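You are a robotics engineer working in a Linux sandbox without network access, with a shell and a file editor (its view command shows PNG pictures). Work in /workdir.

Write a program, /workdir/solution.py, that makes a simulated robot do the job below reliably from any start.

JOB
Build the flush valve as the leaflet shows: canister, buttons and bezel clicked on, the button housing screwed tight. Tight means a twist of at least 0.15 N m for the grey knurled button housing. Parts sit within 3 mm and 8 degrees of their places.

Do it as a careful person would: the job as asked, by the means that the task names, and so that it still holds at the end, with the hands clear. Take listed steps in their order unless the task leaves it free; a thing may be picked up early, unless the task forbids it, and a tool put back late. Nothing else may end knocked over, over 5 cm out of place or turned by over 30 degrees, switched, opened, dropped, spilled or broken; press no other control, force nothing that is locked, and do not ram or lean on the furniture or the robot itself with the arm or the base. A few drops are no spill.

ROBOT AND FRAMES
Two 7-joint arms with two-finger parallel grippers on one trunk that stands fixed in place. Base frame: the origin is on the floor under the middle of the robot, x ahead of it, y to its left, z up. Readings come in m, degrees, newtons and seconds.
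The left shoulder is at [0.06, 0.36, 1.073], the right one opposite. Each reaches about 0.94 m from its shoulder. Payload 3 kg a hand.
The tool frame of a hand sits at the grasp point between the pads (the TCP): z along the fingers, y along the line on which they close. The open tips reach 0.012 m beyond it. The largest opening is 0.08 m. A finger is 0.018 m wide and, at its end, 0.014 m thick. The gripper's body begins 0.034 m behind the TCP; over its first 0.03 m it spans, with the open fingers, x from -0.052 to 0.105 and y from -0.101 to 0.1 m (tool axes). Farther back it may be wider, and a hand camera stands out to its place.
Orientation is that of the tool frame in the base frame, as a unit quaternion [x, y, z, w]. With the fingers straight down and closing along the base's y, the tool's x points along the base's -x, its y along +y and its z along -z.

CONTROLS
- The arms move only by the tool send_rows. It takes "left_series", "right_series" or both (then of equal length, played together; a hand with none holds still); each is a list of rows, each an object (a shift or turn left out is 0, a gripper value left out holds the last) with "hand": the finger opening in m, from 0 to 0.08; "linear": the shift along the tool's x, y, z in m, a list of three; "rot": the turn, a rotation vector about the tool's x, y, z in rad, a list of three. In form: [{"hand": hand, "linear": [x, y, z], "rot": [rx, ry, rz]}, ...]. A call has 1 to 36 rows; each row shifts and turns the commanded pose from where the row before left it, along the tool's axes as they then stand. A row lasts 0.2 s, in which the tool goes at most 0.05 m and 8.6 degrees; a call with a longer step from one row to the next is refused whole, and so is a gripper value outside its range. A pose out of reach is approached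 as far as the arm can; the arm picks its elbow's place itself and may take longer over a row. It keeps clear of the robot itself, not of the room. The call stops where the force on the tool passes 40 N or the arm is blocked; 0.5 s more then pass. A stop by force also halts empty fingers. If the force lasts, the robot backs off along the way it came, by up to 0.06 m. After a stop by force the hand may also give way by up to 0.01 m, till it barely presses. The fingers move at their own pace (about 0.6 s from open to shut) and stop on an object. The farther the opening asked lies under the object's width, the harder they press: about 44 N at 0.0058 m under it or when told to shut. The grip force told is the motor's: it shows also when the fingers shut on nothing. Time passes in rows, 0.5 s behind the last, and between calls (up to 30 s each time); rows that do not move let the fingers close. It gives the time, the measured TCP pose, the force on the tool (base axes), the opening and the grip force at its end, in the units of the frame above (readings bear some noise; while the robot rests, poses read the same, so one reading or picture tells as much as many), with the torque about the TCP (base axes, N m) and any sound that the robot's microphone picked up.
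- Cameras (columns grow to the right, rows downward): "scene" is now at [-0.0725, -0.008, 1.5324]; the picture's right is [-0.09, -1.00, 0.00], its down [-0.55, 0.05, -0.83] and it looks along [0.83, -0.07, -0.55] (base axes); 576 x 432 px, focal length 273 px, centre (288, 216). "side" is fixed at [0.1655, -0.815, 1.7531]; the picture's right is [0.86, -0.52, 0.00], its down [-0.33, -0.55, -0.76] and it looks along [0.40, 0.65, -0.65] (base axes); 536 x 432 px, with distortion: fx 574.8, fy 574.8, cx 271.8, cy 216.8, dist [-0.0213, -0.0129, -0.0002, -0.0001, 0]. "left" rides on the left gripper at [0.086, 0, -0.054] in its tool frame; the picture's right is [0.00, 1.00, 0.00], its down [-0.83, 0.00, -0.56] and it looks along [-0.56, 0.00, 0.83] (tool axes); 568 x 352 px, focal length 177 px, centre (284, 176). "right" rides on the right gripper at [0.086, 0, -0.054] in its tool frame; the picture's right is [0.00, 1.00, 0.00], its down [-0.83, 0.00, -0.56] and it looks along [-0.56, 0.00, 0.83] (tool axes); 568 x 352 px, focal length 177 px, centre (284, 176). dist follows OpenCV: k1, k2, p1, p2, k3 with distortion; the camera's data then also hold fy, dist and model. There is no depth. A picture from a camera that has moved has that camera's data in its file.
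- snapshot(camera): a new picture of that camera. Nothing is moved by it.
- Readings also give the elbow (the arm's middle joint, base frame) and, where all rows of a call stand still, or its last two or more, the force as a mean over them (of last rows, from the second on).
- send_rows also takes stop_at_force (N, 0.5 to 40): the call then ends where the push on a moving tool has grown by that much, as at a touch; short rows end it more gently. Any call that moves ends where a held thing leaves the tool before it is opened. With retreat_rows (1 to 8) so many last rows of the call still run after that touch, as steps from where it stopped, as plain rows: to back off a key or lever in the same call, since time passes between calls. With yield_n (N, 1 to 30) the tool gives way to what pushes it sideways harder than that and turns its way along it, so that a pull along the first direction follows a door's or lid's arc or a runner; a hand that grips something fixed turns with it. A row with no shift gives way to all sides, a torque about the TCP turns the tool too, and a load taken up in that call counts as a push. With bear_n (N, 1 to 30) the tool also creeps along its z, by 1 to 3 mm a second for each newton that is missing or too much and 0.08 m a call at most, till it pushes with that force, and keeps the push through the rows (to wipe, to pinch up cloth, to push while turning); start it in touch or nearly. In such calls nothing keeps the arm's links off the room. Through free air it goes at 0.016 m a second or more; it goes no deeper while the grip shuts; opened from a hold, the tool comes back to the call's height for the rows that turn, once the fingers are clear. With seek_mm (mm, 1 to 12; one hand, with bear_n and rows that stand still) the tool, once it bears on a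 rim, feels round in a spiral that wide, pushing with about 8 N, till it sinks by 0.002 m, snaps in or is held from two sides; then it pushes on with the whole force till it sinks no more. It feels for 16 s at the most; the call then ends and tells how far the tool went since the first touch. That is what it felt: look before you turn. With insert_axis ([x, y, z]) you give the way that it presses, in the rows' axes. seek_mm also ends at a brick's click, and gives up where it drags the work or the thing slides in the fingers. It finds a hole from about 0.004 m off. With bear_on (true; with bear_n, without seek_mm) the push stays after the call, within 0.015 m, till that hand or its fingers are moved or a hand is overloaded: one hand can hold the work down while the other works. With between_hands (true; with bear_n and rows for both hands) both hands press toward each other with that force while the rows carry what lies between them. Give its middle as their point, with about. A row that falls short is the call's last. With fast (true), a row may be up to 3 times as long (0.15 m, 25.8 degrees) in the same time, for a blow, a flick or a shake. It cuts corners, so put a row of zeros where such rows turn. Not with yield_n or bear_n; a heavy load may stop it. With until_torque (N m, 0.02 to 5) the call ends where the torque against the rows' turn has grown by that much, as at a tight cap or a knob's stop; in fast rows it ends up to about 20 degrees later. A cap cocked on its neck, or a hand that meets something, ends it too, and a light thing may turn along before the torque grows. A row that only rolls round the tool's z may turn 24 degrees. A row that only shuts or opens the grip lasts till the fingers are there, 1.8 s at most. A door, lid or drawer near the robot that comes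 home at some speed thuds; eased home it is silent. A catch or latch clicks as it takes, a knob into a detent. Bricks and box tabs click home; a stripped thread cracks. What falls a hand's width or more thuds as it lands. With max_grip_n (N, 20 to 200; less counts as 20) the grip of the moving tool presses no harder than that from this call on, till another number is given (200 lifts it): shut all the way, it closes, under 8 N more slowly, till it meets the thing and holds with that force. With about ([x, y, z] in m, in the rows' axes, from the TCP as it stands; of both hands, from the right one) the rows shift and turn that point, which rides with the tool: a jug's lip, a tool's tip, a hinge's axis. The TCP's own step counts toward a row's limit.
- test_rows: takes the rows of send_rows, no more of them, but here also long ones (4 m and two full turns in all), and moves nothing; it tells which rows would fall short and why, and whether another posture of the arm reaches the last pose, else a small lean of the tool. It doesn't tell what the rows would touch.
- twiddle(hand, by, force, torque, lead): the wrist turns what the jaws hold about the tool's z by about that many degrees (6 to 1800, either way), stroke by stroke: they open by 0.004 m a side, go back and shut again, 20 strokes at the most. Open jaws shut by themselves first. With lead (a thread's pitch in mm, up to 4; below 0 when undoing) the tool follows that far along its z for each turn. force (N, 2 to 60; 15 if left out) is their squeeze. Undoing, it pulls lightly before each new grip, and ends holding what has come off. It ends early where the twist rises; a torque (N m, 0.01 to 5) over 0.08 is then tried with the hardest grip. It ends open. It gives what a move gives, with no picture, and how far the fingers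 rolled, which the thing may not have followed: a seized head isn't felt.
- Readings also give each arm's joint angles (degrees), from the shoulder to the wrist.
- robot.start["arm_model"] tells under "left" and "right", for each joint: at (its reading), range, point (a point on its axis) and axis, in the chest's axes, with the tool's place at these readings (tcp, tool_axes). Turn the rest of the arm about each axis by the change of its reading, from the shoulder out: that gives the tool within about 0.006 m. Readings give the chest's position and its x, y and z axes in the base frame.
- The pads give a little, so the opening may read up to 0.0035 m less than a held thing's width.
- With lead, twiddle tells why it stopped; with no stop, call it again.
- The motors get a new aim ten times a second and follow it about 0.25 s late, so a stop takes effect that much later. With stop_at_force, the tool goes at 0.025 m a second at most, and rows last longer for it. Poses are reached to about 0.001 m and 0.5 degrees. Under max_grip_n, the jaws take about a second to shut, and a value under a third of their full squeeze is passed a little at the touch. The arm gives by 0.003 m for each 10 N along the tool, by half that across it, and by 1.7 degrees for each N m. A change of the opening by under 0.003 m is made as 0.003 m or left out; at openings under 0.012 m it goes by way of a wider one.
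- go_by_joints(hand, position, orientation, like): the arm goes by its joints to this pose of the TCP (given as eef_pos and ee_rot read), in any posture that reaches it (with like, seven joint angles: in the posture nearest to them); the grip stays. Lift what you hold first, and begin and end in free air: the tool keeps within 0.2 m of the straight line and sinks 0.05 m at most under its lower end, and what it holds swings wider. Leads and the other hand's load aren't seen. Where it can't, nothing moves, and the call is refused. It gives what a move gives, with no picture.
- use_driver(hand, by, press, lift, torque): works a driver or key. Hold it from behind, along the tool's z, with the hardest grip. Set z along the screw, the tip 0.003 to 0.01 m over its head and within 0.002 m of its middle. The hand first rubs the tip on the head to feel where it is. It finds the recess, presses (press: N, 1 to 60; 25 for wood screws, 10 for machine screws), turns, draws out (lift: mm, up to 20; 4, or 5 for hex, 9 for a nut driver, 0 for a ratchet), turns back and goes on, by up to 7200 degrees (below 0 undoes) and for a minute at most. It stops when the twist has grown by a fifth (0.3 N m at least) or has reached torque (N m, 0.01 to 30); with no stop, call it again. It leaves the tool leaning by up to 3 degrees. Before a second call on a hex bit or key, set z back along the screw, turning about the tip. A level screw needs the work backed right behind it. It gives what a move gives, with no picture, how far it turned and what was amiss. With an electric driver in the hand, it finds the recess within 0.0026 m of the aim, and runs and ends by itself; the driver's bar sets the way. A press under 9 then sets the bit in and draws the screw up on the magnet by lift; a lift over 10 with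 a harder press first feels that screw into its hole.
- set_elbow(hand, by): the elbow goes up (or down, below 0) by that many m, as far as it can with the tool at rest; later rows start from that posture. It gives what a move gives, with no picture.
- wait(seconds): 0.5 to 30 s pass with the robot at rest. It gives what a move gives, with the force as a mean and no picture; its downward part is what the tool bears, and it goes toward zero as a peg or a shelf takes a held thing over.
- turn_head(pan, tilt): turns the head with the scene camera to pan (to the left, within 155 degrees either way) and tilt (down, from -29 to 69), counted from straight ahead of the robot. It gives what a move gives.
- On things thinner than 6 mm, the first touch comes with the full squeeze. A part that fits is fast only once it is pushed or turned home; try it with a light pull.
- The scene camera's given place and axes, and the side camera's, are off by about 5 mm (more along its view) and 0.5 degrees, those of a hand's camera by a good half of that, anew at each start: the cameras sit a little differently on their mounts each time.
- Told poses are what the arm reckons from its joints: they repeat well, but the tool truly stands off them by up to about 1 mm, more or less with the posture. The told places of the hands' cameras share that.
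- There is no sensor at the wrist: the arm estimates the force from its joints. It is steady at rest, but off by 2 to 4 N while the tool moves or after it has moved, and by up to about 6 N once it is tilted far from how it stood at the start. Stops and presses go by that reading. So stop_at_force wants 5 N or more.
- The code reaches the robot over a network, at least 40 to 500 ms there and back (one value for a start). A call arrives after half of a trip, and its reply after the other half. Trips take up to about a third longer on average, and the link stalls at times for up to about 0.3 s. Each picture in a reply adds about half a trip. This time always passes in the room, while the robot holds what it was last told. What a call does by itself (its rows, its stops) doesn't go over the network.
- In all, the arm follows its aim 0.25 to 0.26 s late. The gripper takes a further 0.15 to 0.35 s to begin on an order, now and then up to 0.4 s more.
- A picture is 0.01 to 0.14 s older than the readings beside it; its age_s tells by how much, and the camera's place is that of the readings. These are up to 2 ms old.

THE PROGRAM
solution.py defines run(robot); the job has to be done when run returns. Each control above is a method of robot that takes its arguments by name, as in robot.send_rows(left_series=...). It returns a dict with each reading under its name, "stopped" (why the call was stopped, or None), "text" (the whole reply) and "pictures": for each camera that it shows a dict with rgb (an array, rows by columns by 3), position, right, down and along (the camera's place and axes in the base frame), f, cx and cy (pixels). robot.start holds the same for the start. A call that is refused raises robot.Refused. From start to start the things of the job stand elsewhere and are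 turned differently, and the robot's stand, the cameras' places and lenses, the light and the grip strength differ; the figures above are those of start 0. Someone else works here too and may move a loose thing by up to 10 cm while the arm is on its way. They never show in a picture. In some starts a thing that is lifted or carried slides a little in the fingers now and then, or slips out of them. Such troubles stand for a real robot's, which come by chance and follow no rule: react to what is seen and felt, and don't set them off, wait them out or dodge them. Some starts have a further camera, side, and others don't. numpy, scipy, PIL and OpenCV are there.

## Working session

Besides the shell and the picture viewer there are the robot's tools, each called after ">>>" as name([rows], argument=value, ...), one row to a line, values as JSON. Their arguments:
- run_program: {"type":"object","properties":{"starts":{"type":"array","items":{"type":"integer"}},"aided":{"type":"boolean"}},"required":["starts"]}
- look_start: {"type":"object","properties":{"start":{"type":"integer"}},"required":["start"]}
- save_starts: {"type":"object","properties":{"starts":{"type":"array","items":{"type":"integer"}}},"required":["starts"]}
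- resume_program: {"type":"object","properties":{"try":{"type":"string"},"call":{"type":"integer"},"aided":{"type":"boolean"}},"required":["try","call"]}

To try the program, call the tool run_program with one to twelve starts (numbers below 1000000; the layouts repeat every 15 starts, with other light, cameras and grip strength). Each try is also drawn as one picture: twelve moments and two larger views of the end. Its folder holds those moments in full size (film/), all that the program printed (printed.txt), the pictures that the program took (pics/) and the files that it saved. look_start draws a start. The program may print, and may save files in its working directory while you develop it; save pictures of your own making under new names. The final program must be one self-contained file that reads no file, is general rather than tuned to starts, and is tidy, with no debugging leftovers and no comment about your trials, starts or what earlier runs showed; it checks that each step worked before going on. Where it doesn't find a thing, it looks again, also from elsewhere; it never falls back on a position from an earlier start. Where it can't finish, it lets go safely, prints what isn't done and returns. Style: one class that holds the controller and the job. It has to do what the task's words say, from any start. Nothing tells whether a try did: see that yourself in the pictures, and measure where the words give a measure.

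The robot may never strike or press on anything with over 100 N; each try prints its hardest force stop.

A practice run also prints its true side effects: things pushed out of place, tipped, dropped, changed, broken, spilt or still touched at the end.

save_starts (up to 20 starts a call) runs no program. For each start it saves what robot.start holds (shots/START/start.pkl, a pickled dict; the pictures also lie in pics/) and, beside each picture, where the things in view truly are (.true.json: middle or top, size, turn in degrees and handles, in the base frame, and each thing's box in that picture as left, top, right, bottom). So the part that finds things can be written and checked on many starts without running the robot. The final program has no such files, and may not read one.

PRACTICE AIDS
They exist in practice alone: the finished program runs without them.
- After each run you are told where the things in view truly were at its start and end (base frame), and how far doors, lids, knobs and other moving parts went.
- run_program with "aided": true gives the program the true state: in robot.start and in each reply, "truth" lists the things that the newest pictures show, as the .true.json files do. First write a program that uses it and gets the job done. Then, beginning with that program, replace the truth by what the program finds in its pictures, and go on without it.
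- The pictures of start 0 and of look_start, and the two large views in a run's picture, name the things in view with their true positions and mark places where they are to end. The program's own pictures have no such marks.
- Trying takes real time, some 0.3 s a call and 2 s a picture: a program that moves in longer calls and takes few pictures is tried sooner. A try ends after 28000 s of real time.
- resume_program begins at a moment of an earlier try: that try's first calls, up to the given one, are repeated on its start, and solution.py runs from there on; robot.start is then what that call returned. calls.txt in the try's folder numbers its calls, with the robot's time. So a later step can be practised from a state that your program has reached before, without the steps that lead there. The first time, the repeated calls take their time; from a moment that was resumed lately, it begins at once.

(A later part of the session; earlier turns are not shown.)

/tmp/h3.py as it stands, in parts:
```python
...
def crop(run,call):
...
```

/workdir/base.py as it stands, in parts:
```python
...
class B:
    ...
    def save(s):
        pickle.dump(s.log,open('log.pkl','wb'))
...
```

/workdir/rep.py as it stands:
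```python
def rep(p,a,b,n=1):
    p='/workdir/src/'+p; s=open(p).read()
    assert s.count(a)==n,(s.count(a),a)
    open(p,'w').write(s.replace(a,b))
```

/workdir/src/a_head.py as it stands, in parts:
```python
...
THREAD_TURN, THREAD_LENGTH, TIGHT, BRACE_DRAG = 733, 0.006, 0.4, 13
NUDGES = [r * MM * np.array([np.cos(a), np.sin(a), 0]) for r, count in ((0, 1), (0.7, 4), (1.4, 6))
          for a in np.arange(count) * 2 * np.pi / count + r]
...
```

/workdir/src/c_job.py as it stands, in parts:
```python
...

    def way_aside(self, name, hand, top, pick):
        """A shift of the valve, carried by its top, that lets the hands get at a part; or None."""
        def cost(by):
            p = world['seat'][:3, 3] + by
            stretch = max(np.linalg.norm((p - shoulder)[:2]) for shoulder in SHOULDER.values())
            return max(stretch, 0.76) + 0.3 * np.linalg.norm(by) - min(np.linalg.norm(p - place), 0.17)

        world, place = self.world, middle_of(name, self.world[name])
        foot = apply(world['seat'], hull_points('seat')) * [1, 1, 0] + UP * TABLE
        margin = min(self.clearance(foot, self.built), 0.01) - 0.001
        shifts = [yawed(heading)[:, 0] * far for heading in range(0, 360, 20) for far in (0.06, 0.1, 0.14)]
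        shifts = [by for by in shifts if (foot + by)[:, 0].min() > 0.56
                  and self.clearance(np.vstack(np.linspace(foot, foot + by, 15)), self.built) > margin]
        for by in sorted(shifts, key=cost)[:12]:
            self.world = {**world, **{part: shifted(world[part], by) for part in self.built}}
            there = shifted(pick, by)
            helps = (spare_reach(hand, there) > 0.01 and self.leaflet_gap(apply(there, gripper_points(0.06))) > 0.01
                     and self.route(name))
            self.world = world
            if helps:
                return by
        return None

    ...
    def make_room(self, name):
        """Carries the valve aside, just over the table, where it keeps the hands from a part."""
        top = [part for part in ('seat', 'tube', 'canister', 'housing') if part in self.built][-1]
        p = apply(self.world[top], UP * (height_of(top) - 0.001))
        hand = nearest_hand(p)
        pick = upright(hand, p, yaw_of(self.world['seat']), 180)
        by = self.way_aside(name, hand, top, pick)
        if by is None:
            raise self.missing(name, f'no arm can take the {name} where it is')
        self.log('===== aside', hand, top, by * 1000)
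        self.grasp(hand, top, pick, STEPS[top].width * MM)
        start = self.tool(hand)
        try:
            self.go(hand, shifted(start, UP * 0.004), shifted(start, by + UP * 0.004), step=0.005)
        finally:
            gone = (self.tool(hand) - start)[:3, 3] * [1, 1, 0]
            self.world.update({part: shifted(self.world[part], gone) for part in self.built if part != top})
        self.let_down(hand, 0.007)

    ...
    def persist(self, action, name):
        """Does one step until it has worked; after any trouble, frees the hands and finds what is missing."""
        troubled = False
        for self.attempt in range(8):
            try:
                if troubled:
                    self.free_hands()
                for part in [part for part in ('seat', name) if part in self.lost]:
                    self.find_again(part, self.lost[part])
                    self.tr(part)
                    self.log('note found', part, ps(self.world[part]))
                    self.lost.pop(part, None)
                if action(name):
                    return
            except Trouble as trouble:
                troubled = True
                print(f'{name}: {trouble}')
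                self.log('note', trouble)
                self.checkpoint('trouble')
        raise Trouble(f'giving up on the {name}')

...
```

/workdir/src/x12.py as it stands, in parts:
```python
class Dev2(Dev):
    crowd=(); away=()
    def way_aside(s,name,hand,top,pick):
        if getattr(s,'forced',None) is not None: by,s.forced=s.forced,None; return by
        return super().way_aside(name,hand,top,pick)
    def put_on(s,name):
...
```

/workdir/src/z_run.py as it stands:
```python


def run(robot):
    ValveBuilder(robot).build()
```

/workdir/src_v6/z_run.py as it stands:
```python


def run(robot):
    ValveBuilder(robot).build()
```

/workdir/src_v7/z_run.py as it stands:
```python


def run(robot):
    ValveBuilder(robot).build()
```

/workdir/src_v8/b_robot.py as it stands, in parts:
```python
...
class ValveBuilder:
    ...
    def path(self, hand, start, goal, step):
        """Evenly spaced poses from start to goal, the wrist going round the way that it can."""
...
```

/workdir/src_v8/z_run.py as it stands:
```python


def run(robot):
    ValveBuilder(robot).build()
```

```bash
cd /workdir && python final.py && sed -n '/===== aside/,/checkpoint ring/p' runs/059_start222/log.txt | grep -v "settle" | awk '!/    fit/ || ++n<26' | cut -c1-200 | head -100; sed -n '/checkpoint ring/,$p' runs/059_start222/log.txt | grep -v "settle" | cut -c1-200 | head -40
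```

```text
unused variable way_aside top
lines 1622 over 120: []
[135 291s] ===== aside left tube [-25.4  -15.96   0.  ]
[141 310s]     fit ['seat', 'washer', 'tube', 'float']  3 d [0.32 0.14 0.12] r [-0.    0.   -0.56] share 0.75
[141 310s]     fit ['seat', 'washer', 'tube', 'float']  3 d [ 0.26 -0.01  0.14] r [-0.    0.   -0.55] share 0.75
[141 310s]     fit ['tube']  3 d [0.09 0.1  0.03] r [ 0.  0. -0.] share 0.61
[148 323s] grip 21.7 34.1 [-2.9, 1.0, -0.4]
[150 328s]   >> stopped in row 5 (left hand): the force on the tool changed by as much 
[152 331s] truth seat [698.3  20.6 740. ] yaw -115.0 tilt 0.0;
[152 331s] note believed [687.1   4.3 740. ] yaw -123.5 tilt 0.0
[152 331s] == checkpoint crowded
[152 331s] ===== ring left pitch 0 0 rolls 0 -15 drop 22 
[158 345s]     fit ['ring']  3 d [-0.14  0.08  0.19] r [-0. -0.  0.] share 0.70
[163 353s] grip 36.7 33.3 [-2.8, 1.8, 2.7]
[170 364s]     fit ['seat', 'washer', 'tube', 'float']  3 d [ 0.99  0.46 -0.27] r [-0.    0.    1.41] share 0.31
[170 364s]     fit ['seat', 'washer', 'tube', 'float']  3 d [ 0.74 -0.14 -0.82] r [-0.   -0.    1.77] share 0.32
[170 364s]     fit ['seat', 'washer', 'tube', 'float']  3 d [0.94 0.37 0.  ] r [-0.    0.   -0.72] share 0.28
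[170 364s]     fit ['seat', 'washer', 'tube', 'float']  3 d [ 0.6 -0.  -0. ] r [-0.    0.    1.41] share 0.29
[170 364s]     fit ['seat', 'washer', 'tube', 'float']  3 d [0.64 0.38 0.  ] r [ 0.   -0.   -1.42] share 0.29
[170 364s]     fit ['seat', 'washer', 'tube', 'float']  3 d [1.03 0.55 0.  ] r [-0.   -0.    1.35] share 0.32
[170 364s]     fit ['seat', 'washer', 'tube', 'float']  3 d [ 0.66 -0.08 -0.  ] r [-0.    0.   -0.21] share 0.31
[170 364s]     fit ['seat', 'washer', 'tube', 'float']  3 d [1.67 0.19 0.  ] r [ 0.   -0.    1.27] share 0.39
[170 364s]     fit ['seat', 'washer', 'tube', 'float']  3 d [ 0.79  2.32 -0.  ] r [ 0.   -0.   -0.68] share 0.22
[170 364s]     fit ['seat', 'washer', 'tube', 'float']  3 d [ 0.25 -0.06  0.  ] r [ 0.   -0.   -0.56] share 0.36
[170 364s]     fit ['seat', 'washer', 'tube', 'float']  3 d [0.12 0.13 0.  ] r [ 0.   -0.    0.04] share 0.19
[170 364s]     fit ['seat', 'washer', 'tube', 'float']  3 d [-0.42  0.97  0.  ] r [ 0.    0.   -1.11] share 0.37
[170 364s]     fit ['seat', 'washer', 'tube', 'float']  3 d [-0.41  1.28  0.  ] r [ 0.   -0.   -0.52] share 0.19
[170 364s]     fit ['seat', 'washer', 'tube', 'float']  3 d [0.26 0.75 0.  ] r [ 0.   -0.   -1.41] share 0.34
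[170 364s]     fit ['seat', 'washer', 'tube', 'float']  3 d [-0.14  0.16  0.  ] r [ 0.  -0.  -0.5] share 0.17
[170 364s]     fit ['seat', 'washer', 'tube', 'float']  3 d [ 0.99  0.46 -0.27] r [-0.    0.    1.41] share 0.31
[170 364s]     fit ['seat', 'washer', 'tube', 'float']  3 d [ 0.74 -0.14 -0.82] r [-0.   -0.    1.77] share 0.32
[170 364s] note the valve is not where it was
[170 364s] == checkpoint trouble
[172 377s]   >> stopped in row 6 (left hand): the force on the tool changed by as much 
[184 406s]     fit ['ring']  3 d [ 0.92 -0.23 -0.13] r [ 0.  0. -0.] share 0.74
[184 406s]     fit ['seat', 'washer', 'tube', 'float']  4 d [ 0.06 -0.63 -0.  ] r [ 0.   -0.   -0.54] share 0.30
[184 406s]     fit ['seat', 'washer', 'tube', 'float']  4 d [ 0.03 -0.34  0.  ] r [-0.    0.    1.54] share 0.32
[184 406s]     fit ['seat', 'washer', 'tube', 'float']  4 d [ 0.02 -0.35 -0.  ] r [-0.    0.   -0.06] share 0.31
[232 550s] note posture left [-117.6, 13.4, 111.2, 136.6, -16.0, 49.7, 11.9]
[254 608s] note posture right [-58.5, -7.7, 50.9, 136.6, 8.0, 48.6, -6.1]
[264 642s] note the seat is not to be found
[264 642s] == checkpoint trouble
[303 758s] note posture left [-58.8, -8.1, 51.2, 137.2, 9.1, 48.0, -6.7]
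[343 874s] note posture right [-56.3, -7.2, 48.7, 136.6, 7.4, 48.6, -5.4]
[362 937s] note posture right [-50.8, -6.9, 43.3, 136.8, 6.3, 48.0, -4.7]
[363 940s] note the seat is not to be found
[363 940s] == checkpoint trouble
[372 970s] note posture left [-43.9, -5.9, 36.4, 136.7, 5.2, 48.2, -4.1]
[442 1171s] note posture right [-57.8, -7.8, 50.1, 136.7, 8.4, 48.6, -6.2]
[461 1237s] note posture right [-46.7, -6.4, 39.3, 136.5, 5.0, 48.6, -3.7]
[462 1239s] note the seat is not to be found
[462 1239s] == checkpoint trouble
[471 1271s] note posture left [-64.4, -8.7, 56.8, 136.5, 9.9, 49.0, -7.0]
[481 1304s] truth seat [698.3  20.6 740. ] yaw -115.0 tilt 0.0;
[481 1304s] note found seat [663.2  27.  740. ] yaw -80.1 tilt 0.0
[481 1304s] ===== ring left pitch 5 5 rolls -20 4 drop 21 
[491 1328s] grip 36.900000000000006 33.8 [-3.0, -0.2, 0.7]
[498 1339s] held 0.84 [-0.1   0.21  0.09] swing 0.2
[503 1351s] entry False [-0.22 -0.44 62.24] 0.08 [-2.7, 1.1, 0.9] 36.900000000000006
[504 1354s] down  [ 0.58 -0.24 21.34] 0.08 [-2.0, 1.4, 1.0] 36.900000000000006
[505 1356s] note moved ring [-236.  111. -688.] yaw 50
[505 1356s]   >>  {'heard': 'thud'}
[506 1358s] note moved ring [  20.   26. -160.] yaw -68
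[506 1358s]   >>  {'heard': 'thud'}
[507 1358s] truth ring [448. 163.   0.] yaw -65.0 tilt 0.0;
[513 1365s] truth ring [448. 163.   0.] yaw -65.0 tilt 0.0;
[513 1365s] == checkpoint ring
[513 1365s] == checkpoint ring
[513 1365s] ===== canister left pitch 45 45 rolls 0 1 drop 0 
[519 1373s]     fit ['canister']  3 d [ 0.03 -0.04 -0.26] r [ 0. -0.  0.] share 0.76
[524 1382s] grip 32.5 33.5 [-2.1, -1.2, 1.2]
[531 1395s]     fit ['seat', 'washer', 'tube', 'float', 'ring']  3 d [ 0.38 -0.18  0.37] r [-0.   -0.   -0.11] share 0.57
[531 1395s]     fit ['seat', 'washer', 'tube', 'float', 'ring']  3 d [0.44 0.01 0.33] r [-0.   -0.   -0.38] share 0.58
[531 1395s]     fit ['seat']  3 d [-0. -0. -0.] r [ 0.   -0.   -0.02] share 0.89
[531 1395s]     fit ['canister'] H 2 d [-0.03 -0.05  0.85] r [-0.01 -0.36  0.03] share 0.91
[531 1395s] held 0.95 [ 0.04 -0.04  0.98] swing 0.4
[533 1400s] entry False [  0.84  -0.51 109.32] 0.37 [-5.5, -0.8, 10.5] 32.5
[534 1401s]   >> stopped in row 4 (left hand): the force on the tool changed by as much 
[534 1401s] down  [  1.52  -0.08 109.02] 0.62 [-2.5, -1.8, 4.1] 32.5
[537 1407s] entry False [  1.14   0.11 109.03] 0.76 [-4.5, 0.3, 12.4] 32.5
[538 1409s]   >> stopped in row 4 (left hand): the force on the tool changed by as much 
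[538 1409s] down  [  2.64   0.02 109.03] 1.04 [-2.1, -1.2, 3.4] 32.5
[542 1416s] entry False [  0.25  -0.26 108.93] 0.78 [-4.0, 0.2, 12.6] 32.5
[543 1418s]   >> stopped in row 4 (left hand): the force on the tool changed by as much 
[543 1418s] down  [  1.28   0.16 108.93] 0.79 [-1.9, -1.8, 3.5] 32.5
[547 1426s] entry False [ -0.04  -0.46 109.22] 0.27 [-5.7, -1.5, 11.0] 32.5
[548 1428s]   >> stopped in row 4 (left hand): the force on the tool changed by as much 
[548 1428s] down  [  0.8   -0.37 109.12] 0.52 [-1.1, -0.4, 3.1] 32.5
[553 1437s]   >> stopped in row 6 (left hand): the force on the tool changed by as much 
[553 1437s] entry True [  0.59  -0.69 109.42] 0.37 [-3.0, -0.2, 2.6] 32.5
[555 1441s]   >> stopped in row 6 (left hand): the force on the tool changed by as much 
[555 1441s] entry True [  0.88   1.03 109.02] 0.37 [-4.0, 0.9, 2.1] 32.5
[557 1444s]   >> stopped in row 6 (left hand): the force on the tool changed by as much 
[557 1444s] entry True [ -0.55   0.81 109.12] 0.54 [-3.2, 1.0, 4.0] 32.5
[559 1448s] entry False [ -0.82  -0.65 108.92] 0.52 [-4.1, 0.8, 13.4] 32.5
[560 1449s]   >> stopped in row 4 (left hand): the force on the tool changed by as much 
[560 1449s] down  [  0.52  -1.28 109.02] 0.62 [-2.3, 0.8, 3.1] 32.5
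[565 1459s]   >> stopped in row 6 (left hand): the force on the tool changed by as much 
[565 1459s] entry True [  0.42  -1.78 109.02] 0.62 [-2.4, -0.6, 1.2] 32.5
[569 1467s] entry False [  2.06  -1.51 108.73] 0.75 [-6.2, 2.3, 11.4] 32.5
[570 1468s]   >> stopped in row 4 (left hand): the force on the tool changed by as much 
[570 1468s] down  [  2.22  -0.98 108.82] 0.62 [-0.8, 1.1, 2.7] 32.5
[574 1476s] entry False [  2.35   0.42 109.22] 0.67 [-3.6, 2.1, 9.8] 32.5
[575 1477s]   >> stopped in row 4 (left hand): the force on the tool changed by as much 
[575 1477s] down  [  2.94   0.11 109.13] 0.79 [-2.5, 0.3, 2.2] 32.5
[582 1488s]     fit ['seat', 'washer', 'tube', 'float', 'ring']  3 d [0.75 0.01 0.19] r [-0.   -0.   -0.13] share 0.50
[582 1488s]     fit ['seat', 'washer', 'tube', 'float', 'ring']  3 d [ 0.79 -0.03  0.16] r [-0.   -0.   -0.13] share 0.49
```

```bash
cd /workdir && python - <<'EOF'
from rep import rep
rep('c_job.py',"def way_aside(self, name, hand, top, pick):","def way_aside(self, name, hand, pick):")
rep('c_job.py',"        by = self.way_aside(name, hand, top, pick)\n","        by = None if top == 'tube' else self.way_aside(name, hand, pick)\n")
rep('c_job.py','''        """Carries the valve aside, just over the table, where it keeps the hands from a part."""''',
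'''        """Carries the valve aside, just over the table, where it keeps the hands from a part.

        While the loose tube is its top, it cannot be lifted."""''')
rep('c_job.py','''        troubled = False
        for self.attempt in range(8):
''','''        troubled, begun = False, self.reading['clock']
        for self.attempt in range(8):
            if self.reading['clock'] > begun + PATIENCE:
                break
''')
rep('a_head.py','''NUDGES = ''','''# For how many seconds one step is tried again.
PATIENCE = 900
NUDGES = ''')
rep('x12.py',"def way_aside(s,name,hand,top,pick):","def way_aside(s,name,hand,pick):")
rep('x12.py',"super().way_aside(name,hand,top,pick)","super().way_aside(name,hand,pick)")
EOF
python final.py && cp solution.py final_v4.py && cp -r src src_v9 && diff final_v3.py solution.py; grep -n "self.log\|checkpoint\|self.tr(\|truth\|open(" solution.py; python -c "
import solution; print('ok')"
```

```text
lines 1628 over 120: []
94a95,96
> # How far under its width the fingers are set (mm) on a part that squashes, for its hole to stay round enough.
> RUBBER = {'washer': 5}
99a102,103
> # For how many seconds one step is tried again.
> PATIENCE = 900
1033c1037
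<         if reach < 0 or (arm.bend > 20 and (arm.twist > 95 or abs(roll + wrap(arm.roll - roll) + 45) > 150)):
---
>         if reach < 0 or arm.twist > 95 or (arm.bend > 20 and abs(roll + wrap(arm.roll - roll) + 45) > 150):
1095c1099
<         """The best hand and tool poses to take a part where it is and to bring it to the first target possible."""
---
>         """The best hand and tool poses to take a part and to bring it to the first target possible, or None."""
1114c1118,1146
<         raise self.missing(name, f'no arm can take the {name} where it is')
---
>         return None
> 
>     def route(self, name):
>         """The plan that brings a part to its place or, where that cannot be, to a better spot."""
>         direct = not (STEPS[name].symmetry and toppled(self.world[name]))
>         return self.plan(name, [self.on_valve(name)] * direct + self.on_table(name))
> 
>     def way_aside(self, name, hand, pick):
>         """A shift of the valve, carried by its top, that lets the hands get at a part; or None."""
>         def cost(by):
>             p = world['seat'][:3, 3] + by
>             stretch = max(np.linalg.norm((p - shoulder)[:2]) for shoulder in SHOULDER.values())
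>             return max(stretch, 0.76) + 0.3 * np.linalg.norm(by) - min(np.linalg.norm(p - place), 0.17)
> 
>         world, place = self.world, middle_of(name, self.world[name])
>         foot = apply(world['seat'], hull_points('seat')) * [1, 1, 0] + UP * TABLE
>         margin = min(self.clearance(foot, self.built), 0.01) - 0.001
>         shifts = [yawed(heading)[:, 0] * far for heading in range(0, 360, 20) for far in (0.06, 0.1, 0.14)]
>         shifts = [by for by in shifts if (foot + by)[:, 0].min() > 0.56
>                   and self.clearance(np.vstack(np.linspace(foot, foot + by, 15)), self.built) > margin]
>         for by in sorted(shifts, key=cost)[:12]:
>             self.world = {**world, **{part: shifted(world[part], by) for part in self.built}}
>             there = shifted(pick, by)
>             helps = (spare_reach(hand, there) > 0.01 and self.leaflet_gap(apply(there, gripper_points(0.06))) > 0.01
>                      and self.route(name))
>             self.world = world
>             if helps:
>                 return by
>         return None
1171c1203,1206
<             self.world.update(self.refit(names, views, 12 * (mate == 'housing')))
---
>             found, share = self.refit(names, views, 12 * (mate == 'housing'))
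>             if mate == 'seat' and self.due('pipe') and share < 0.6:
>                 found, share = self.refit(names, views, 64)
>             self.world.update(found)
1174c1209
<         """The poses of some parts of the valve, which may have turned about its axis by that many degrees."""
---
>         """Fits some parts of the valve, which may have turned about its axis by that many degrees."""
1179c1214
<         return fits[max(fits, key=lambda by: fits[by][1] - 0.002 * abs(by))][0]
---
>         return fits[max(fits, key=lambda by: fits[by][1] - 0.002 * abs(by))]
1225c1260,1261
<         if not max(width - (0.014 if toppled(before) else 0.004), 0.004) < self.opening(hand) < width + 0.002:
---
>         give = 0.014 if toppled(before) or name in RUBBER else 0.004
>         if not max(width - give, 0.004) < self.opening(hand) < width + 0.002:
1226a1263,1264
>         if name in RUBBER and self.opening(hand) < width - 0.004:
>             self.set_fingers(hand, width - RUBBER[name] * MM)
1379a1418,1419
>             if not plan:
>                 raise self.missing('seat', 'no arm can take the seat where it is')
1385a1426,1445
>     def make_room(self, name):
>         """Carries the valve aside, just over the table, where it keeps the hands from a part.
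> 
>         While the loose tube is its top, it cannot be lifted."""
>         top = [part for part in ('seat', 'tube', 'canister', 'housing') if part in self.built][-1]
>         p = apply(self.world[top], UP * (height_of(top) - 0.001))
>         hand = nearest_hand(p)
>         pick = upright(hand, p, yaw_of(self.world['seat']), 180)
>         by = None if top == 'tube' else self.way_aside(name, hand, pick)
>         if by is None:
>             raise self.missing(name, f'no arm can take the {name} where it is')
>         self.grasp(hand, top, pick, STEPS[top].width * MM)
>         start = self.tool(hand)
>         try:
>             self.go(hand, shifted(start, UP * 0.004), shifted(start, by + UP * 0.004), step=0.005)
>         finally:
>             gone = (self.tool(hand) - start)[:3, 3] * [1, 1, 0]
>             self.world.update({part: shifted(self.world[part], gone) for part in self.built if part != top})
>         self.let_down(hand, 0.007)
> 
1409,1410c1469,1472
<             direct = not (step.symmetry and toppled(self.world[name]))
<             plan = self.plan(name, [self.on_valve(name)] * direct + self.on_table(name))
---
>             plan = self.route(name)
>             if not plan:
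>                 self.make_room(name)
>                 return False
1464c1526
<             self.world.update(self.refit([part], views, 12))
---
>             self.world.update(self.refit([part], views, 12)[0])
1528c1590
<         troubled = False
---
>         troubled, begun = False, self.reading['clock']
1529a1592,1593
>             if self.reading['clock'] > begun + PATIENCE:
>                 break
ok
```

>>> run_program(starts=[228,229,230,231,232,233,234,235,236,237])

```text
start 228: the program ran to its end; ended at 936 s after 509 calls; force stops 0; side effects: none; picture: runs/060_start228/film.png
truly, at the start (base frame, m): valve seat middle [0.72, -0.008, 0.782], turned -77.0 degrees; red seal washer middle [0.861, -0.191, 0.761], turned -93.0 degrees; black piston tube middle [0.827, 0.12, 0.792], turned -91.0 degrees; yellow float middle [0.733, 0.151, 0.756], turned -83.0 degrees; steel weight ring middle [0.648, 0.143, 0.745], turned -105.0 degrees; white overflow pipe middle [0.855, -0.33, 0.81], turned -93.0 degrees; orange pipe brace middle [0.669, 0.301, 0.745], turned -85.0 degrees; blue push rod middle [0.859, -0.246, 0.763], turned -93.0 degrees; green push rod middle [0.857, -0.286, 0.763], turned -93.0 degrees; blue valve canister middle [0.853, 0.26, 0.796], turned -74.0 degrees; grey knurled button housing middle [0.596, 0.283, 0.76], turned -94.0 degrees; large flush button middle [0.786, -0.112, 0.749], turned -113.0 degrees; small flush button middle [0.784, -0.24, 0.749], turned -113.0 degrees; chrome button bezel middle [0.63, -0.139, 0.756], turned -53.0 degrees; valve parts board middle [0.858, -0.261, 0.755], turned -93.0 degrees
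truly, at the end (base frame, m): valve seat middle [0.72, -0.006, 0.782], turned -78.0 degrees; red seal washer middle [0.717, 0.009, 0.779], turned -70.0 degrees; black piston tube middle [0.717, 0.008, 0.834], turned -98.0 degrees; yellow float middle [0.716, 0.008, 0.802], turned -110.0 degrees; steel weight ring middle [0.717, 0.008, 0.823], turned -113.0 degrees; white overflow pipe middle [0.73, -0.048, 0.824], turned 12.0 degrees; orange pipe brace middle [0.722, -0.02, 0.866], turned -79.0 degrees; blue push rod middle [0.717, 0.019, 0.91], turned -56.0 degrees; blue valve canister middle [0.717, 0.009, 0.832], turned -101.0 degrees; grey knurled button housing middle [0.717, 0.009, 0.891], turned -89.0 degrees; large flush button middle [0.717, 0.019, 0.925], turned 178.0 degrees; small flush button middle [0.718, -0.004, 0.925], turned -33.0 degrees; chrome button bezel middle [0.717, 0.009, 0.912], turned -89.0 degrees; valve parts board middle [0.858, -0.26, 0.755], turned -93.0 degrees
brace: the brace slipped out of the fingers
green rod: the green rod slipped out of the fingers
The flush valve is built.

start 229: the program ran to its end; ended at 797 s after 448 calls; force stops 0; side effects: none; picture: runs/060_start229/film.png
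truly, at the start (base frame, m): valve seat middle [0.721, -0.014, 0.782], turned -102.0 degrees; red seal washer middle [0.837, -0.17, 0.761], turned -82.0 degrees; black piston tube middle [0.836, 0.088, 0.792], turned -70.0 degrees; yellow float middle [0.706, 0.166, 0.756], turned -118.0 degrees; steel weight ring middle [0.601, 0.076, 0.745], turned -98.0 degrees; white overflow pipe middle [0.857, -0.309, 0.81], turned -82.0 degrees; orange pipe brace middle [0.722, 0.295, 0.745], turned -85.0 degrees; blue push rod middle [0.845, -0.224, 0.763], turned -82.0 degrees; blue valve canister middle [0.823, 0.274, 0.796], turned -73.0 degrees; grey knurled button housing middle [0.616, 0.282, 0.76], turned -108.0 degrees; large flush button middle [0.586, -0.122, 0.749], turned -54.0 degrees; small flush button middle [0.815, -0.107, 0.749], turned -57.0 degrees; chrome button bezel middle [0.614, -0.26, 0.756], turned -110.0 degrees
truly, at the end (base frame, m): valve seat middle [0.722, -0.01, 0.782], turned -104.0 degrees; black piston tube middle [0.726, 0.005, 0.834], turned -83.0 degrees; yellow float middle [0.725, 0.005, 0.802], turned -139.0 degrees; white overflow pipe middle [0.712, -0.052, 0.824], turned -12.0 degrees; orange pipe brace middle [0.719, -0.024, 0.866], turned -104.0 degrees; blue push rod middle [0.727, 0.013, 0.91], turned -51.0 degrees; blue valve canister middle [0.726, 0.004, 0.832], turned -97.0 degrees; grey knurled button housing middle [0.726, 0.004, 0.891], turned -99.0 degrees; large flush button middle [0.727, 0.013, 0.925], turned -43.0 degrees; chrome button bezel middle [0.726, 0.004, 0.912], turned -99.0 degrees; valve parts board middle [0.847, -0.239, 0.755], turned -82.0 degrees
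The flush valve is built.

start 230: the program ran to its end; ended at 875 s after 471 calls; force stops 0; side effects: none; picture: runs/060_start230/film.png
truly, at the start (base frame, m): valve seat middle [0.751, 0.03, 0.782], turned -125.0 degrees; red seal washer middle [0.837, -0.105, 0.761], turned -103.0 degrees; black piston tube middle [0.857, 0.207, 0.792], turned -86.0 degrees; yellow float middle [0.748, 0.169, 0.756], turned -82.0 degrees; steel weight ring middle [0.621, 0.128, 0.745], turned -101.0 degrees; white overflow pipe middle [0.805, -0.241, 0.81], turned -103.0 degrees; orange pipe brace middle [0.762, 0.34, 0.745], turned -63.0 degrees; blue push rod middle [0.824, -0.159, 0.763], turned -103.0 degrees; green push rod middle [0.815, -0.198, 0.763], turned -103.0 degrees; blue valve canister middle [0.932, 0.164, 0.796], turned -99.0 degrees; grey knurled button housing middle [0.612, 0.246, 0.76], turned -63.0 degrees; large flush button middle [0.623, -0.056, 0.749], turned -108.0 degrees; small flush button middle [0.735, -0.13, 0.749], turned -75.0 degrees; chrome button bezel middle [0.576, -0.127, 0.756], turned -91.0 degrees; valve parts board middle [0.821, -0.173, 0.755], turned -103.0 degrees; leaflet middle [1.076, -0.133, 0.873], turned -98.0 degrees
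truly, at the end (base frame, m): valve seat middle [0.723, 0.008, 0.782], turned -123.0 degrees; red seal washer middle [0.731, 0.02, 0.779], turned -94.0 degrees; black piston tube middle [0.731, 0.02, 0.834], turned -98.0 degrees; yellow float middle [0.731, 0.021, 0.802], turned -96.0 degrees; steel weight ring middle [0.73, 0.02, 0.823], turned -84.0 degrees; white overflow pipe middle [0.7, -0.028, 0.824], turned -61.0 degrees; orange pipe brace middle [0.717, -0.003, 0.866], turned 58.0 degrees; blue push rod middle [0.737, 0.029, 0.91], turned -85.0 degrees; green push rod middle [0.725, 0.009, 0.91], turned -88.0 degrees; blue valve canister middle [0.732, 0.021, 0.832], turned -112.0 degrees; grey knurled button housing middle [0.732, 0.021, 0.891], turned -122.0 degrees; large flush button middle [0.737, 0.029, 0.925], turned -89.0 degrees; small flush button middle [0.725, 0.009, 0.925], turned -128.0 degrees; chrome button bezel middle [0.732, 0.021, 0.912], turned -121.0 degrees; valve parts board middle [0.821, -0.173, 0.755], turned -103.0 degrees
The flush valve is built.

start 231: the program ran to its end; ended at 931 s after 475 calls; force stops 0; side effects: none; picture: runs/060_start231/film.png
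truly, at the start (base frame, m): valve seat middle [0.777, 0.001, 0.782], turned -110.0 degrees; red seal washer middle [0.848, -0.248, 0.761], turned -111.0 degrees; black piston tube middle [0.861, 0.143, 0.792], turned -81.0 degrees; yellow float middle [0.703, 0.192, 0.756], turned -88.0 degrees; steel weight ring middle [0.578, 0.107, 0.745], turned -74.0 degrees; white overflow pipe middle [0.798, -0.379, 0.81], turned -111.0 degrees; orange pipe brace middle [0.788, 0.297, 0.745], turned -90.0 degrees; blue push rod middle [0.828, -0.3, 0.763], turned -111.0 degrees; green push rod middle [0.814, -0.337, 0.763], turned -111.0 degrees; blue valve canister middle [0.872, 0.253, 0.796], turned -99.0 degrees; grey knurled button housing middle [0.636, 0.256, 0.76], turned -90.0 degrees; large flush button middle [0.734, -0.11, 0.749], turned -93.0 degrees; small flush button middle [0.718, -0.217, 0.749], turned -91.0 degrees; chrome button bezel middle [0.6, -0.133, 0.756], turned -107.0 degrees
truly, at the end (base frame, m): valve seat middle [0.742, 0.009, 0.782], turned -109.0 degrees; red seal washer middle [0.746, 0.023, 0.779], turned -90.0 degrees; black piston tube middle [0.746, 0.023, 0.834], turned -121.0 degrees; yellow float middle [0.746, 0.023, 0.802], turned -108.0 degrees; steel weight ring middle [0.747, 0.023, 0.823], turned -73.0 degrees; white overflow pipe middle [0.727, -0.032, 0.825], turned -44.0 degrees; orange pipe brace middle [0.738, -0.005, 0.866], turned -106.0 degrees; blue push rod middle [0.748, 0.032, 0.91], turned -94.0 degrees; green push rod middle [0.744, 0.01, 0.91], turned -90.0 degrees; blue valve canister middle [0.746, 0.023, 0.832], turned -115.0 degrees; grey knurled button housing middle [0.746, 0.023, 0.891], turned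 -105.0 degrees; large flush button middle [0.748, 0.032, 0.925], turned -127.0 degrees; small flush button middle [0.744, 0.01, 0.925], turned -45.0 degrees; chrome button bezel middle [0.746, 0.023, 0.912], turned -102.0 degrees; valve parts board middle [0.823, -0.314, 0.755], turned -111.0 degrees
The flush valve is built.

start 232: the program ran to its end; ended at 1067 s after 562 calls; force stops 0; side effects: none; picture: runs/060_start232/film.png
truly, at the start (base frame, m): valve seat middle [0.785, -0.039, 0.782], turned -95.0 degrees; red seal washer middle [0.833, -0.24, 0.761], turned -115.0 degrees; black piston tube middle [0.871, 0.073, 0.792], turned -84.0 degrees; yellow float middle [0.66, 0.067, 0.756], turned -69.0 degrees; steel weight ring middle [0.577, 0.099, 0.745], turned -63.0 degrees; white overflow pipe middle [0.774, -0.367, 0.81], turned -115.0 degrees; orange pipe brace middle [0.767, 0.316, 0.745], turned -82.0 degrees; blue push rod middle [0.81, -0.29, 0.763], turned -115.0 degrees; green push rod middle [0.793, -0.326, 0.763], turned -115.0 degrees; blue valve canister middle [0.917, 0.17, 0.796], turned -79.0 degrees; grey knurled button housing middle [0.596, 0.233, 0.76], turned -90.0 degrees; large flush button middle [0.638, -0.074, 0.749], turned -76.0 degrees; small flush button middle [0.783, -0.169, 0.749], turned -83.0 degrees; chrome button bezel middle [0.644, -0.154, 0.756], turned -50.0 degrees
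truly, at the end (base frame, m): valve seat middle [0.753, -0.022, 0.782], turned -92.0 degrees; red seal washer middle [0.753, -0.007, 0.779], turned -89.0 degrees; black piston tube middle [0.754, -0.007, 0.834], turned -97.0 degrees; yellow float middle [0.753, -0.007, 0.802], turned -72.0 degrees; steel weight ring middle [0.754, -0.007, 0.823], turned -75.0 degrees; white overflow pipe middle [0.751, -0.064, 0.825], turned -30.0 degrees; orange pipe brace middle [0.751, -0.035, 0.866], turned -95.0 degrees; blue push rod middle [0.755, 0.003, 0.91], turned -177.0 degrees; green push rod middle [0.751, -0.019, 0.91], turned -96.0 degrees; blue valve canister middle [0.753, -0.006, 0.832], turned -95.0 degrees; grey knurled button housing middle [0.753, -0.006, 0.891], turned -97.0 degrees; large flush button middle [0.754, 0.003, 0.925], turned -55.0 degrees; small flush button middle [0.752, -0.019, 0.925], turned -101.0 degrees; chrome button bezel middle [0.753, -0.006, 0.912], turned -92.0 degrees; valve parts board middle [0.804, -0.303, 0.755], turned -115.0 degrees
blue rod: the blue rod slipped out of the fingers
The flush valve is built.

start 233: the program ran to its end; ended at 974 s after 511 calls; force stops 0; side effects: none; picture: runs/060_start233/film.png
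truly, at the start (base frame, m): valve seat middle [0.786, 0.011, 0.782], turned -90.0 degrees; red seal washer middle [0.833, -0.121, 0.761], turned -82.0 degrees; black piston tube middle [0.826, 0.123, 0.792], turned -75.0 degrees; yellow float middle [0.732, 0.141, 0.756], turned -80.0 degrees; steel weight ring middle [0.636, 0.081, 0.745], turned -59.0 degrees; white overflow pipe middle [0.852, -0.26, 0.81], turned -82.0 degrees; orange pipe brace middle [0.701, 0.323, 0.745], turned -94.0 degrees; blue push rod middle [0.841, -0.176, 0.763], turned -82.0 degrees; green push rod middle [0.846, -0.215, 0.763], turned -82.0 degrees; blue valve canister middle [0.843, 0.285, 0.796], turned -61.0 degrees; grey knurled button housing middle [0.595, 0.261, 0.76], turned -60.0 degrees; large flush button middle [0.733, -0.141, 0.749], turned -56.0 degrees; small flush button middle [0.69, -0.274, 0.749], turned -84.0 degrees; chrome button bezel middle [0.626, -0.174, 0.756], turned -118.0 degrees; valve parts board middle [0.843, -0.191, 0.755], turned -82.0 degrees
truly, at the end (base frame, m): valve seat middle [0.722, -0.01, 0.782], turned -91.0 degrees; black piston tube middle [0.722, 0.005, 0.834], turned -86.0 degrees; yellow float middle [0.722, 0.005, 0.802], turned -58.0 degrees; white overflow pipe middle [0.722, -0.053, 0.824], turned -1.0 degrees; orange pipe brace middle [0.722, -0.024, 0.866], turned 90.0 degrees; blue push rod middle [0.723, 0.015, 0.91], turned -60.0 degrees; green push rod middle [0.721, -0.008, 0.91], turned -65.0 degrees; blue valve canister middle [0.722, 0.005, 0.832], turned -94.0 degrees; grey knurled button housing middle [0.722, 0.005, 0.891], turned -95.0 degrees; large flush button middle [0.723, 0.015, 0.925], turned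 -92.0 degrees; chrome button bezel middle [0.722, 0.005, 0.912], turned -95.0 degrees
canister: the canister is not where it was
The flush valve is built.

start 234: the program ran to its end; ended at 874 s after 480 calls; force stops 0; side effects: none; picture: runs/060_start234/film.png
truly, at the start (base frame, m): valve seat middle [0.757, -0.013, 0.782], turned -127.0 degrees; red seal washer middle [0.84, -0.189, 0.761], turned -57.0 degrees; black piston tube middle [0.84, 0.133, 0.792], turned -67.0 degrees; yellow float middle [0.75, 0.149, 0.756], turned -76.0 degrees; steel weight ring middle [0.654, 0.12, 0.745], turned -124.0 degrees; white overflow pipe middle [0.915, -0.307, 0.81], turned -57.0 degrees; orange pipe brace middle [0.688, 0.266, 0.745], turned -55.0 degrees; blue push rod middle [0.869, -0.235, 0.763], turned -57.0 degrees; green push rod middle [0.891, -0.269, 0.763], turned -57.0 degrees; blue valve canister middle [0.813, 0.276, 0.796], turned -104.0 degrees; grey knurled button housing middle [0.571, 0.259, 0.76], turned -79.0 degrees; large flush button middle [0.627, -0.104, 0.749], turned -65.0 degrees; small flush button middle [0.724, -0.154, 0.749], turned -85.0 degrees; chrome button bezel middle [0.633, -0.206, 0.756], turned -111.0 degrees; valve parts board middle [0.877, -0.248, 0.755], turned -57.0 degrees
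truly, at the end (base frame, m): valve seat middle [0.719, -0.012, 0.782], turned -128.0 degrees; white overflow pipe middle [0.693, -0.047, 0.824], turned -32.0 degrees; orange pipe brace middle [0.712, -0.024, 0.866], turned 53.0 degrees; blue push rod middle [0.734, 0.007, 0.91], turned -35.0 degrees; green push rod middle [0.72, -0.011, 0.91], turned -36.0 degrees; blue valve canister middle [0.728, -0.001, 0.832], turned -132.0 degrees; grey knurled button housing middle [0.728, -0.001, 0.891], turned -128.0 degrees; large flush button middle [0.734, 0.007, 0.925], turned -53.0 degrees; small flush button middle [0.72, -0.011, 0.925], turned -122.0 degrees; chrome button bezel middle [0.728, -0.001, 0.912], turned -126.0 degrees
The flush valve is built.

start 235: the program ran to its end; ended at 1395 s after 641 calls; force stops 2, the hardest at 52 N; side effects: none; picture: runs/060_start235/film.png
truly, at the start (base frame, m): valve seat middle [0.785, 0.014, 0.782], turned -58.0 degrees; red seal washer middle [0.789, -0.131, 0.761], turned -74.0 degrees; black piston tube middle [0.819, 0.166, 0.792], turned -77.0 degrees; yellow float middle [0.73, 0.159, 0.756], turned -91.0 degrees; steel weight ring middle [0.668, 0.068, 0.745], turned -126.0 degrees; white overflow pipe middle [0.826, -0.265, 0.81], turned -74.0 degrees; orange pipe brace middle [0.728, 0.339, 0.745], turned -107.0 degrees; blue push rod middle [0.803, -0.184, 0.763], turned -74.0 degrees; green push rod middle [0.814, -0.222, 0.763], turned -74.0 degrees; blue valve canister middle [0.818, 0.287, 0.796], turned -74.0 degrees; grey knurled button housing middle [0.637, 0.238, 0.76], turned -73.0 degrees; large flush button middle [0.719, -0.151, 0.749], turned -97.0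 degrees; small flush button middle [0.619, -0.188, 0.749], turned -114.0 degrees; chrome button bezel middle [0.701, -0.307, 0.756], turned -90.0 degrees; valve parts board middle [0.807, -0.198, 0.755], turned -74.0 degrees
truly, at the end (base frame, m): valve seat middle [0.787, -0.034, 0.782], turned -75.0 degrees; red seal washer middle [0.783, -0.02, 0.779], turned -130.0 degrees; black piston tube middle [0.783, -0.019, 0.834], turned -40.0 degrees; yellow float middle [0.783, -0.019, 0.802], turned -107.0 degrees; steel weight ring middle [0.783, -0.019, 0.823], turned -107.0 degrees; white overflow pipe middle [0.799, -0.076, 0.825], turned -135.0 degrees; orange pipe brace middle [0.793, -0.048, 0.867], turned -70.0 degrees; blue push rod middle [0.782, -0.011, 0.911], turned -40.0 degrees; green push rod middle [0.786, -0.033, 0.911], turned -73.0 degrees; blue valve canister middle [0.783, -0.02, 0.833], turned -113.0 degrees; grey knurled button housing middle [0.783, -0.02, 0.892], turned -79.0 degrees; large flush button middle [0.782, -0.011, 0.926], turned -90.0 degrees; small flush button middle [0.786, -0.033, 0.926], turned -133.0 degrees; chrome button bezel middle [0.783, -0.02, 0.913], turned -81.0 degrees; valve parts board middle [0.808, -0.2, 0.755], turned -75.0 degrees
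bezel: the bezel slipped out of the fingers
bezel: the left arm stopped: it fell short
bezel: the left arm stopped: stopped in row 17 (left hand): the force on the tool passed its limit at 42 N (the readings are from after the stop); the commanded pose is now the measured one
bezel: the left arm stopped: stopped in row 2 (left hand): the force on the tool passed its limit at 52 N (the readings are from after the stop); the commanded pose is now the measured one
bezel: the bezel is not where it was
bezel: the right arm stopped: it fell short
bezel: the right arm stopped: it fell short
bezel: no arm can take the bezel where it is
giving up on the bezel
Not done: bezel.

start 236: the program ran to its end; ended at 1244 s after 554 calls; force stops 0; side effects: none; picture: runs/060_start236/film.png
truly, at the start (base frame, m): valve seat middle [0.753, -0.025, 0.782], turned -85.0 degrees; red seal washer middle [0.809, -0.182, 0.761], turned -87.0 degrees; black piston tube middle [0.86, 0.153, 0.792], turned -86.0 degrees; yellow float middle [0.634, 0.073, 0.756], turned -128.0 degrees; steel weight ring middle [0.579, 0.195, 0.745], turned -58.0 degrees; white overflow pipe middle [0.817, -0.322, 0.81], turned -87.0 degrees; orange pipe brace middle [0.719, 0.29, 0.745], turned -108.0 degrees; blue push rod middle [0.812, -0.237, 0.763], turned -87.0 degrees; green push rod middle [0.815, -0.277, 0.763], turned -87.0 degrees; blue valve canister middle [0.816, 0.279, 0.796], turned -120.0 degrees; grey knurled button housing middle [0.62, 0.326, 0.76], turned -82.0 degrees; large flush button middle [0.688, -0.188, 0.749], turned -78.0 degrees; small flush button middle [0.618, -0.1, 0.749], turned -109.0 degrees; chrome button bezel middle [0.618,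 -0.258, 0.756], turned -94.0 degrees; valve parts board middle [0.813, -0.252, 0.755], turned -87.0 degrees; leaflet middle [1.024, -0.112, 0.873], turned -101.0 degrees
truly, at the end (base frame, m): valve seat middle [0.724, -0.013, 0.782], turned -85.0 degrees; red seal washer middle [0.723, 0.002, 0.779], turned -77.0 degrees; black piston tube middle [0.723, 0.001, 0.834], turned -87.0 degrees; yellow float middle [0.724, 0.001, 0.802], turned -126.0 degrees; steel weight ring middle [0.723, 0.002, 0.823], turned -73.0 degrees; white overflow pipe middle [0.729, -0.056, 0.825], turned 6.0 degrees; orange pipe brace middle [0.725, -0.028, 0.866], turned 94.0 degrees; blue push rod middle [0.723, 0.011, 0.91], turned -45.0 degrees; green push rod middle [0.724, -0.012, 0.91], turned -64.0 degrees; blue valve canister middle [0.723, 0.001, 0.832], turned -148.0 degrees; grey knurled button housing middle [0.723, 0.001, 0.891], turned -88.0 degrees; large flush button middle [0.723, 0.011, 0.925], turned 154.0 degrees; small flush button middle [0.724, -0.012, 0.925], turned -57.0 degrees; chrome button bezel middle [0.723, 0.001, 0.912], turned -87.0 degrees; valve parts board middle [0.813, -0.252, 0.755], turned -87.0 degrees
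brace: the brace slipped out of the fingers
brace: the brace slipped out of the fingers
bezel: the fingers did not shut on the bezel
The flush valve is built.

start 237: the program ran to its end; ended at 883 s after 471 calls; force stops 0; side effects: none; picture: runs/060_start237/film.png
truly, at the start (base frame, m): valve seat middle [0.702, 0.007, 0.782], turned -123.0 degrees; red seal washer middle [0.813, -0.242, 0.761], turned -71.0 degrees; black piston tube middle [0.835, 0.076, 0.792], turned -89.0 degrees; yellow float middle [0.722, 0.171, 0.756], turned -104.0 degrees; steel weight ring middle [0.623, 0.134, 0.745], turned -68.0 degrees; white overflow pipe middle [0.857, -0.374, 0.81], turned -71.0 degrees; orange pipe brace middle [0.797, 0.3, 0.745], turned -97.0 degrees; blue push rod middle [0.83, -0.294, 0.763], turned -71.0 degrees; green push rod middle [0.843, -0.332, 0.763], turned -71.0 degrees; blue valve canister middle [0.931, 0.239, 0.796], turned -93.0 degrees; grey knurled button housing middle [0.586, 0.283, 0.76], turned -105.0 degrees; large flush button middle [0.837, -0.116, 0.749], turned -105.0 degrees; small flush button middle [0.657, -0.216, 0.749], turned -99.0 degrees; chrome button bezel middle [0.588, -0.24, 0.756], turned -127.0 degrees; valve parts board middle [0.835, -0.308, 0.755], turned -71.0 degrees
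truly, at the end (base frame, m): valve seat middle [0.703, 0.011, 0.782], turned -123.0 degrees; red seal washer middle [0.712, 0.024, 0.779], turned -35.0 degrees; black piston tube middle [0.711, 0.024, 0.834], turned -123.0 degrees; yellow float middle [0.712, 0.023, 0.802], turned -117.0 degrees; steel weight ring middle [0.711, 0.024, 0.823], turned -71.0 degrees; white overflow pipe middle [0.68, -0.025, 0.824], turned -12.0 degrees; orange pipe brace middle [0.697, -0.001, 0.866], turned -120.0 degrees; blue push rod middle [0.717, 0.033, 0.91], turned -41.0 degrees; green push rod middle [0.705, 0.013, 0.91], turned -44.0 degrees; blue valve canister middle [0.712, 0.024, 0.832], turned -114.0 degrees; grey knurled button housing middle [0.712, 0.024, 0.891], turned -121.0 degrees; large flush button middle [0.717, 0.033, 0.925], turned -95.0 degrees; small flush button middle [0.705, 0.013, 0.925], turned -50.0 degrees; chrome button bezel middle [0.712, 0.024, 0.912], turned -121.0 degrees; valve parts board middle [0.835, -0.308, 0.755], turned -71.0 degrees
tube: the tube does not sit in the fingers as it should
tube: there was no free spot for the tube
The flush valve is built.
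```

```bash
cd /workdir && python - <<'EOF'
from PIL import Image, ImageDraw
import glob,os
tiles=[]
for s in range(228,238):
    fs=sorted(glob.glob(f'runs/060_start{s}/pics/*.png'),key=lambda f:int(os.path.basename(f).split('_')[0]))
    film=Image.open(f'runs/060_start{s}/film.png').convert('RGB')
    t=film.crop((0,600,1280,1000)).resize((800,250)); ImageDraw.Draw(t).text((4,4),str(s),fill=(255,255,0)); tiles.append(t)
W=Image.new('RGB',(1600,1250))
for i,t in enumerate(tiles): W.paste(t,((i%2)*800,(i//2)*250))
W.save('/tmp/ends.png')
fs=sorted(glob.glob('runs/060_start235/pics/*.png'),key=lambda f:int(os.path.basename(f).split('_')[0]))
print(len(fs),[os.path.basename(f) for f in fs[-70:]])
EOF
ls runs/060_start235/film; tail -135 runs/060_start235/calls.txt | cut -c1-110 | awk '{printf "%s | ", $0} NR%4==0{print ""}'
```

```text
176 ['452_left.png', '454_left.png', '462_left.png', '464_left.png', '466_left.png', '476_right.png', '478_right.png', '480_right.png', '487_right.png', '489_right.png', '491_right.png', '503_right.png', '505_right.png', '507_right.png', '516_right.png', '518_right.png', '520_right.png', '569_right.png', '571_right.png', '576_left.png', '581_left.png', '583_left.png', '585_left.png', '587_left.png', '591_right.png', '593_right.png', '595_right.png', '598_right.png', '600_right.png', '602_right.png', '604_right.png', '607_right.png', '609_right.png', '612_right.png', '614_right.png', '617_right.png', '619_right.png', '621_right.png', '623_right.png', '625_right.png', '627_right.png', '629_right.png', '632_right.png', '634_right.png', '636_right.png', '639_right.png', '641_right.png', '643_right.png', '648_right.png', '650_right.png', '652_right.png', '654_right.png', '658_right.png', '660_right.png', '662_right.png', '664_right.png', '668_right.png',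 '670_right.png', '672_right.png', '674_right.png', '676_right.png', '678_right.png', '680_right.png', '682_right.png', '684_right.png', '686_right.png', '689_right.png', '692_right.png', '694_right.png', '696_right.png']
00_0s.png
01_42s.png
02_86s.png
03_158s.png
04_224s.png
05_314s.png
06_488s.png
07_677s.png
08_887s.png
09_1037s.png
10_1219s.png
11_1395s.png
507 952.1 s send_rows | 508 954.2 s send_rows | 509 955.5 s send_rows | 510 957.5 s send_rows | 
511 959.6 s send_rows | 512 961.6 s send_rows | 513 964.1 s send_rows | 514 965.4 s send_rows | 
515 967.4 s send_rows | 516 969.8 s send_rows | 517 971.4 s send_rows | 518 973.1 s send_rows | 
519 973.3 s snapshot | 520 975.5 s send_rows | 521 975.6 s snapshot | 522 977.7 s send_rows | 
523 980.8 s send_rows | 524 984.3 s send_rows | 525 984.4 s snapshot | 526 989.1 s send_rows | 
527 993.1 s send_rows | 528 994.2 s send_rows | 529 996.3 s send_rows | 530 996.4 s snapshot | 
531 1001.1 s send_rows | 532 1001.3 s snapshot | 533 1007.1 s send_rows | 534 1007.3 s snapshot | 
535 1012.0 s send_rows | 536 1012.1 s snapshot | 537 1018.3 s send_rows | 538 1037.3 s send_rows | 
539 1037.5 s snapshot | 540 1039.3 s send_rows | 541 1039.5 s snapshot | 542 1042.1 s send_rows | 
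543 1042.2 s snapshot | 544 1043.9 s send_rows | 545 1046.6 s send_rows | 546 1046.8 s snapshot | 
547 1050.4 s send_rows | 548 1050.6 s snapshot | 549 1056.4 s send_rows | 550 1056.7 s snapshot | 
551 1060.3 s send_rows | 552 1060.6 s snapshot | 553 1066.6 s send_rows | 554 1086.3 s send_rows | 
555 1086.4 s snapshot | 556 1090.0 s send_rows | 557 1090.2 s snapshot | 558 1096.0 s send_rows | 
559 1096.2 s snapshot | 560 1099.8 s send_rows | 561 1100.0 s snapshot | 562 1106.0 s send_rows | 
563 1125.4 s send_rows | 564 1125.6 s snapshot | 565 1131.6 s send_rows | 566 1131.8 s snapshot | 
567 1135.4 s send_rows | 568 1135.6 s snapshot | 569 1139.2 s send_rows | 570 1139.3 s snapshot | 
571 1143.0 s send_rows | 572 1143.1 s snapshot | 573 1146.5 s send_rows | 574 1146.7 s snapshot | 
575 1150.3 s send_rows | 576 1150.5 s snapshot | 577 1154.0 s send_rows | 578 1154.2 s snapshot | 
579 1157.8 s send_rows | 580 1158.0 s snapshot | 581 1161.6 s send_rows | 582 1161.7 s snapshot | 
583 1167.5 s send_rows | 584 1196.0 s send_rows | 585 1196.1 s snapshot | 586 1200.5 s send_rows | 
587 1200.7 s snapshot | 588 1207.8 s send_rows | 589 1207.9 s snapshot | 590 1212.4 s send_rows | 
591 1219.3 s send_rows | 592 1220.6 s send_rows | 593 1220.8 s snapshot | 594 1224.6 s send_rows | 
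595 1224.8 s snapshot | 596 1230.6 s send_rows | 597 1230.8 s snapshot | 598 1234.4 s send_rows | 
599 1234.5 s snapshot | 600 1240.5 s send_rows | 601 1243.2 s go_by_joints | 602 1262.5 s send_rows | 
603 1262.7 s snapshot | 604 1266.3 s send_rows | 605 1266.4 s snapshot | 606 1272.3 s send_rows | 
607 1272.4 s snapshot | 608 1276.0 s send_rows | 609 1276.2 s snapshot | 610 1282.2 s send_rows | 
611 1306.3 s send_rows | 612 1306.4 s snapshot | 613 1312.5 s send_rows | 614 1312.6 s snapshot | 
615 1316.2 s send_rows | 616 1316.4 s snapshot | 617 1320.0 s send_rows | 618 1320.1 s snapshot | 
619 1323.9 s send_rows | 620 1324.1 s snapshot | 621 1327.5 s send_rows | 622 1327.7 s snapshot | 
623 1331.3 s send_rows | 624 1331.5 s snapshot | 625 1335.3 s send_rows | 626 1335.5 s snapshot | 
627 1339.2 s send_rows | 628 1339.3 s snapshot | 629 1342.9 s send_rows | 630 1343.1 s snapshot | 
631 1348.9 s send_rows | 632 1373.3 s send_rows | 633 1373.5 s snapshot | 634 1377.1 s send_rows | 
635 1377.3 s snapshot | 636 1383.1 s send_rows | 637 1383.3 s snapshot | 638 1386.9 s send_rows | 
639 1387.1 s snapshot | 640 1393.1 s send_rows | 641 1395.3 s go_by_joints | 
```

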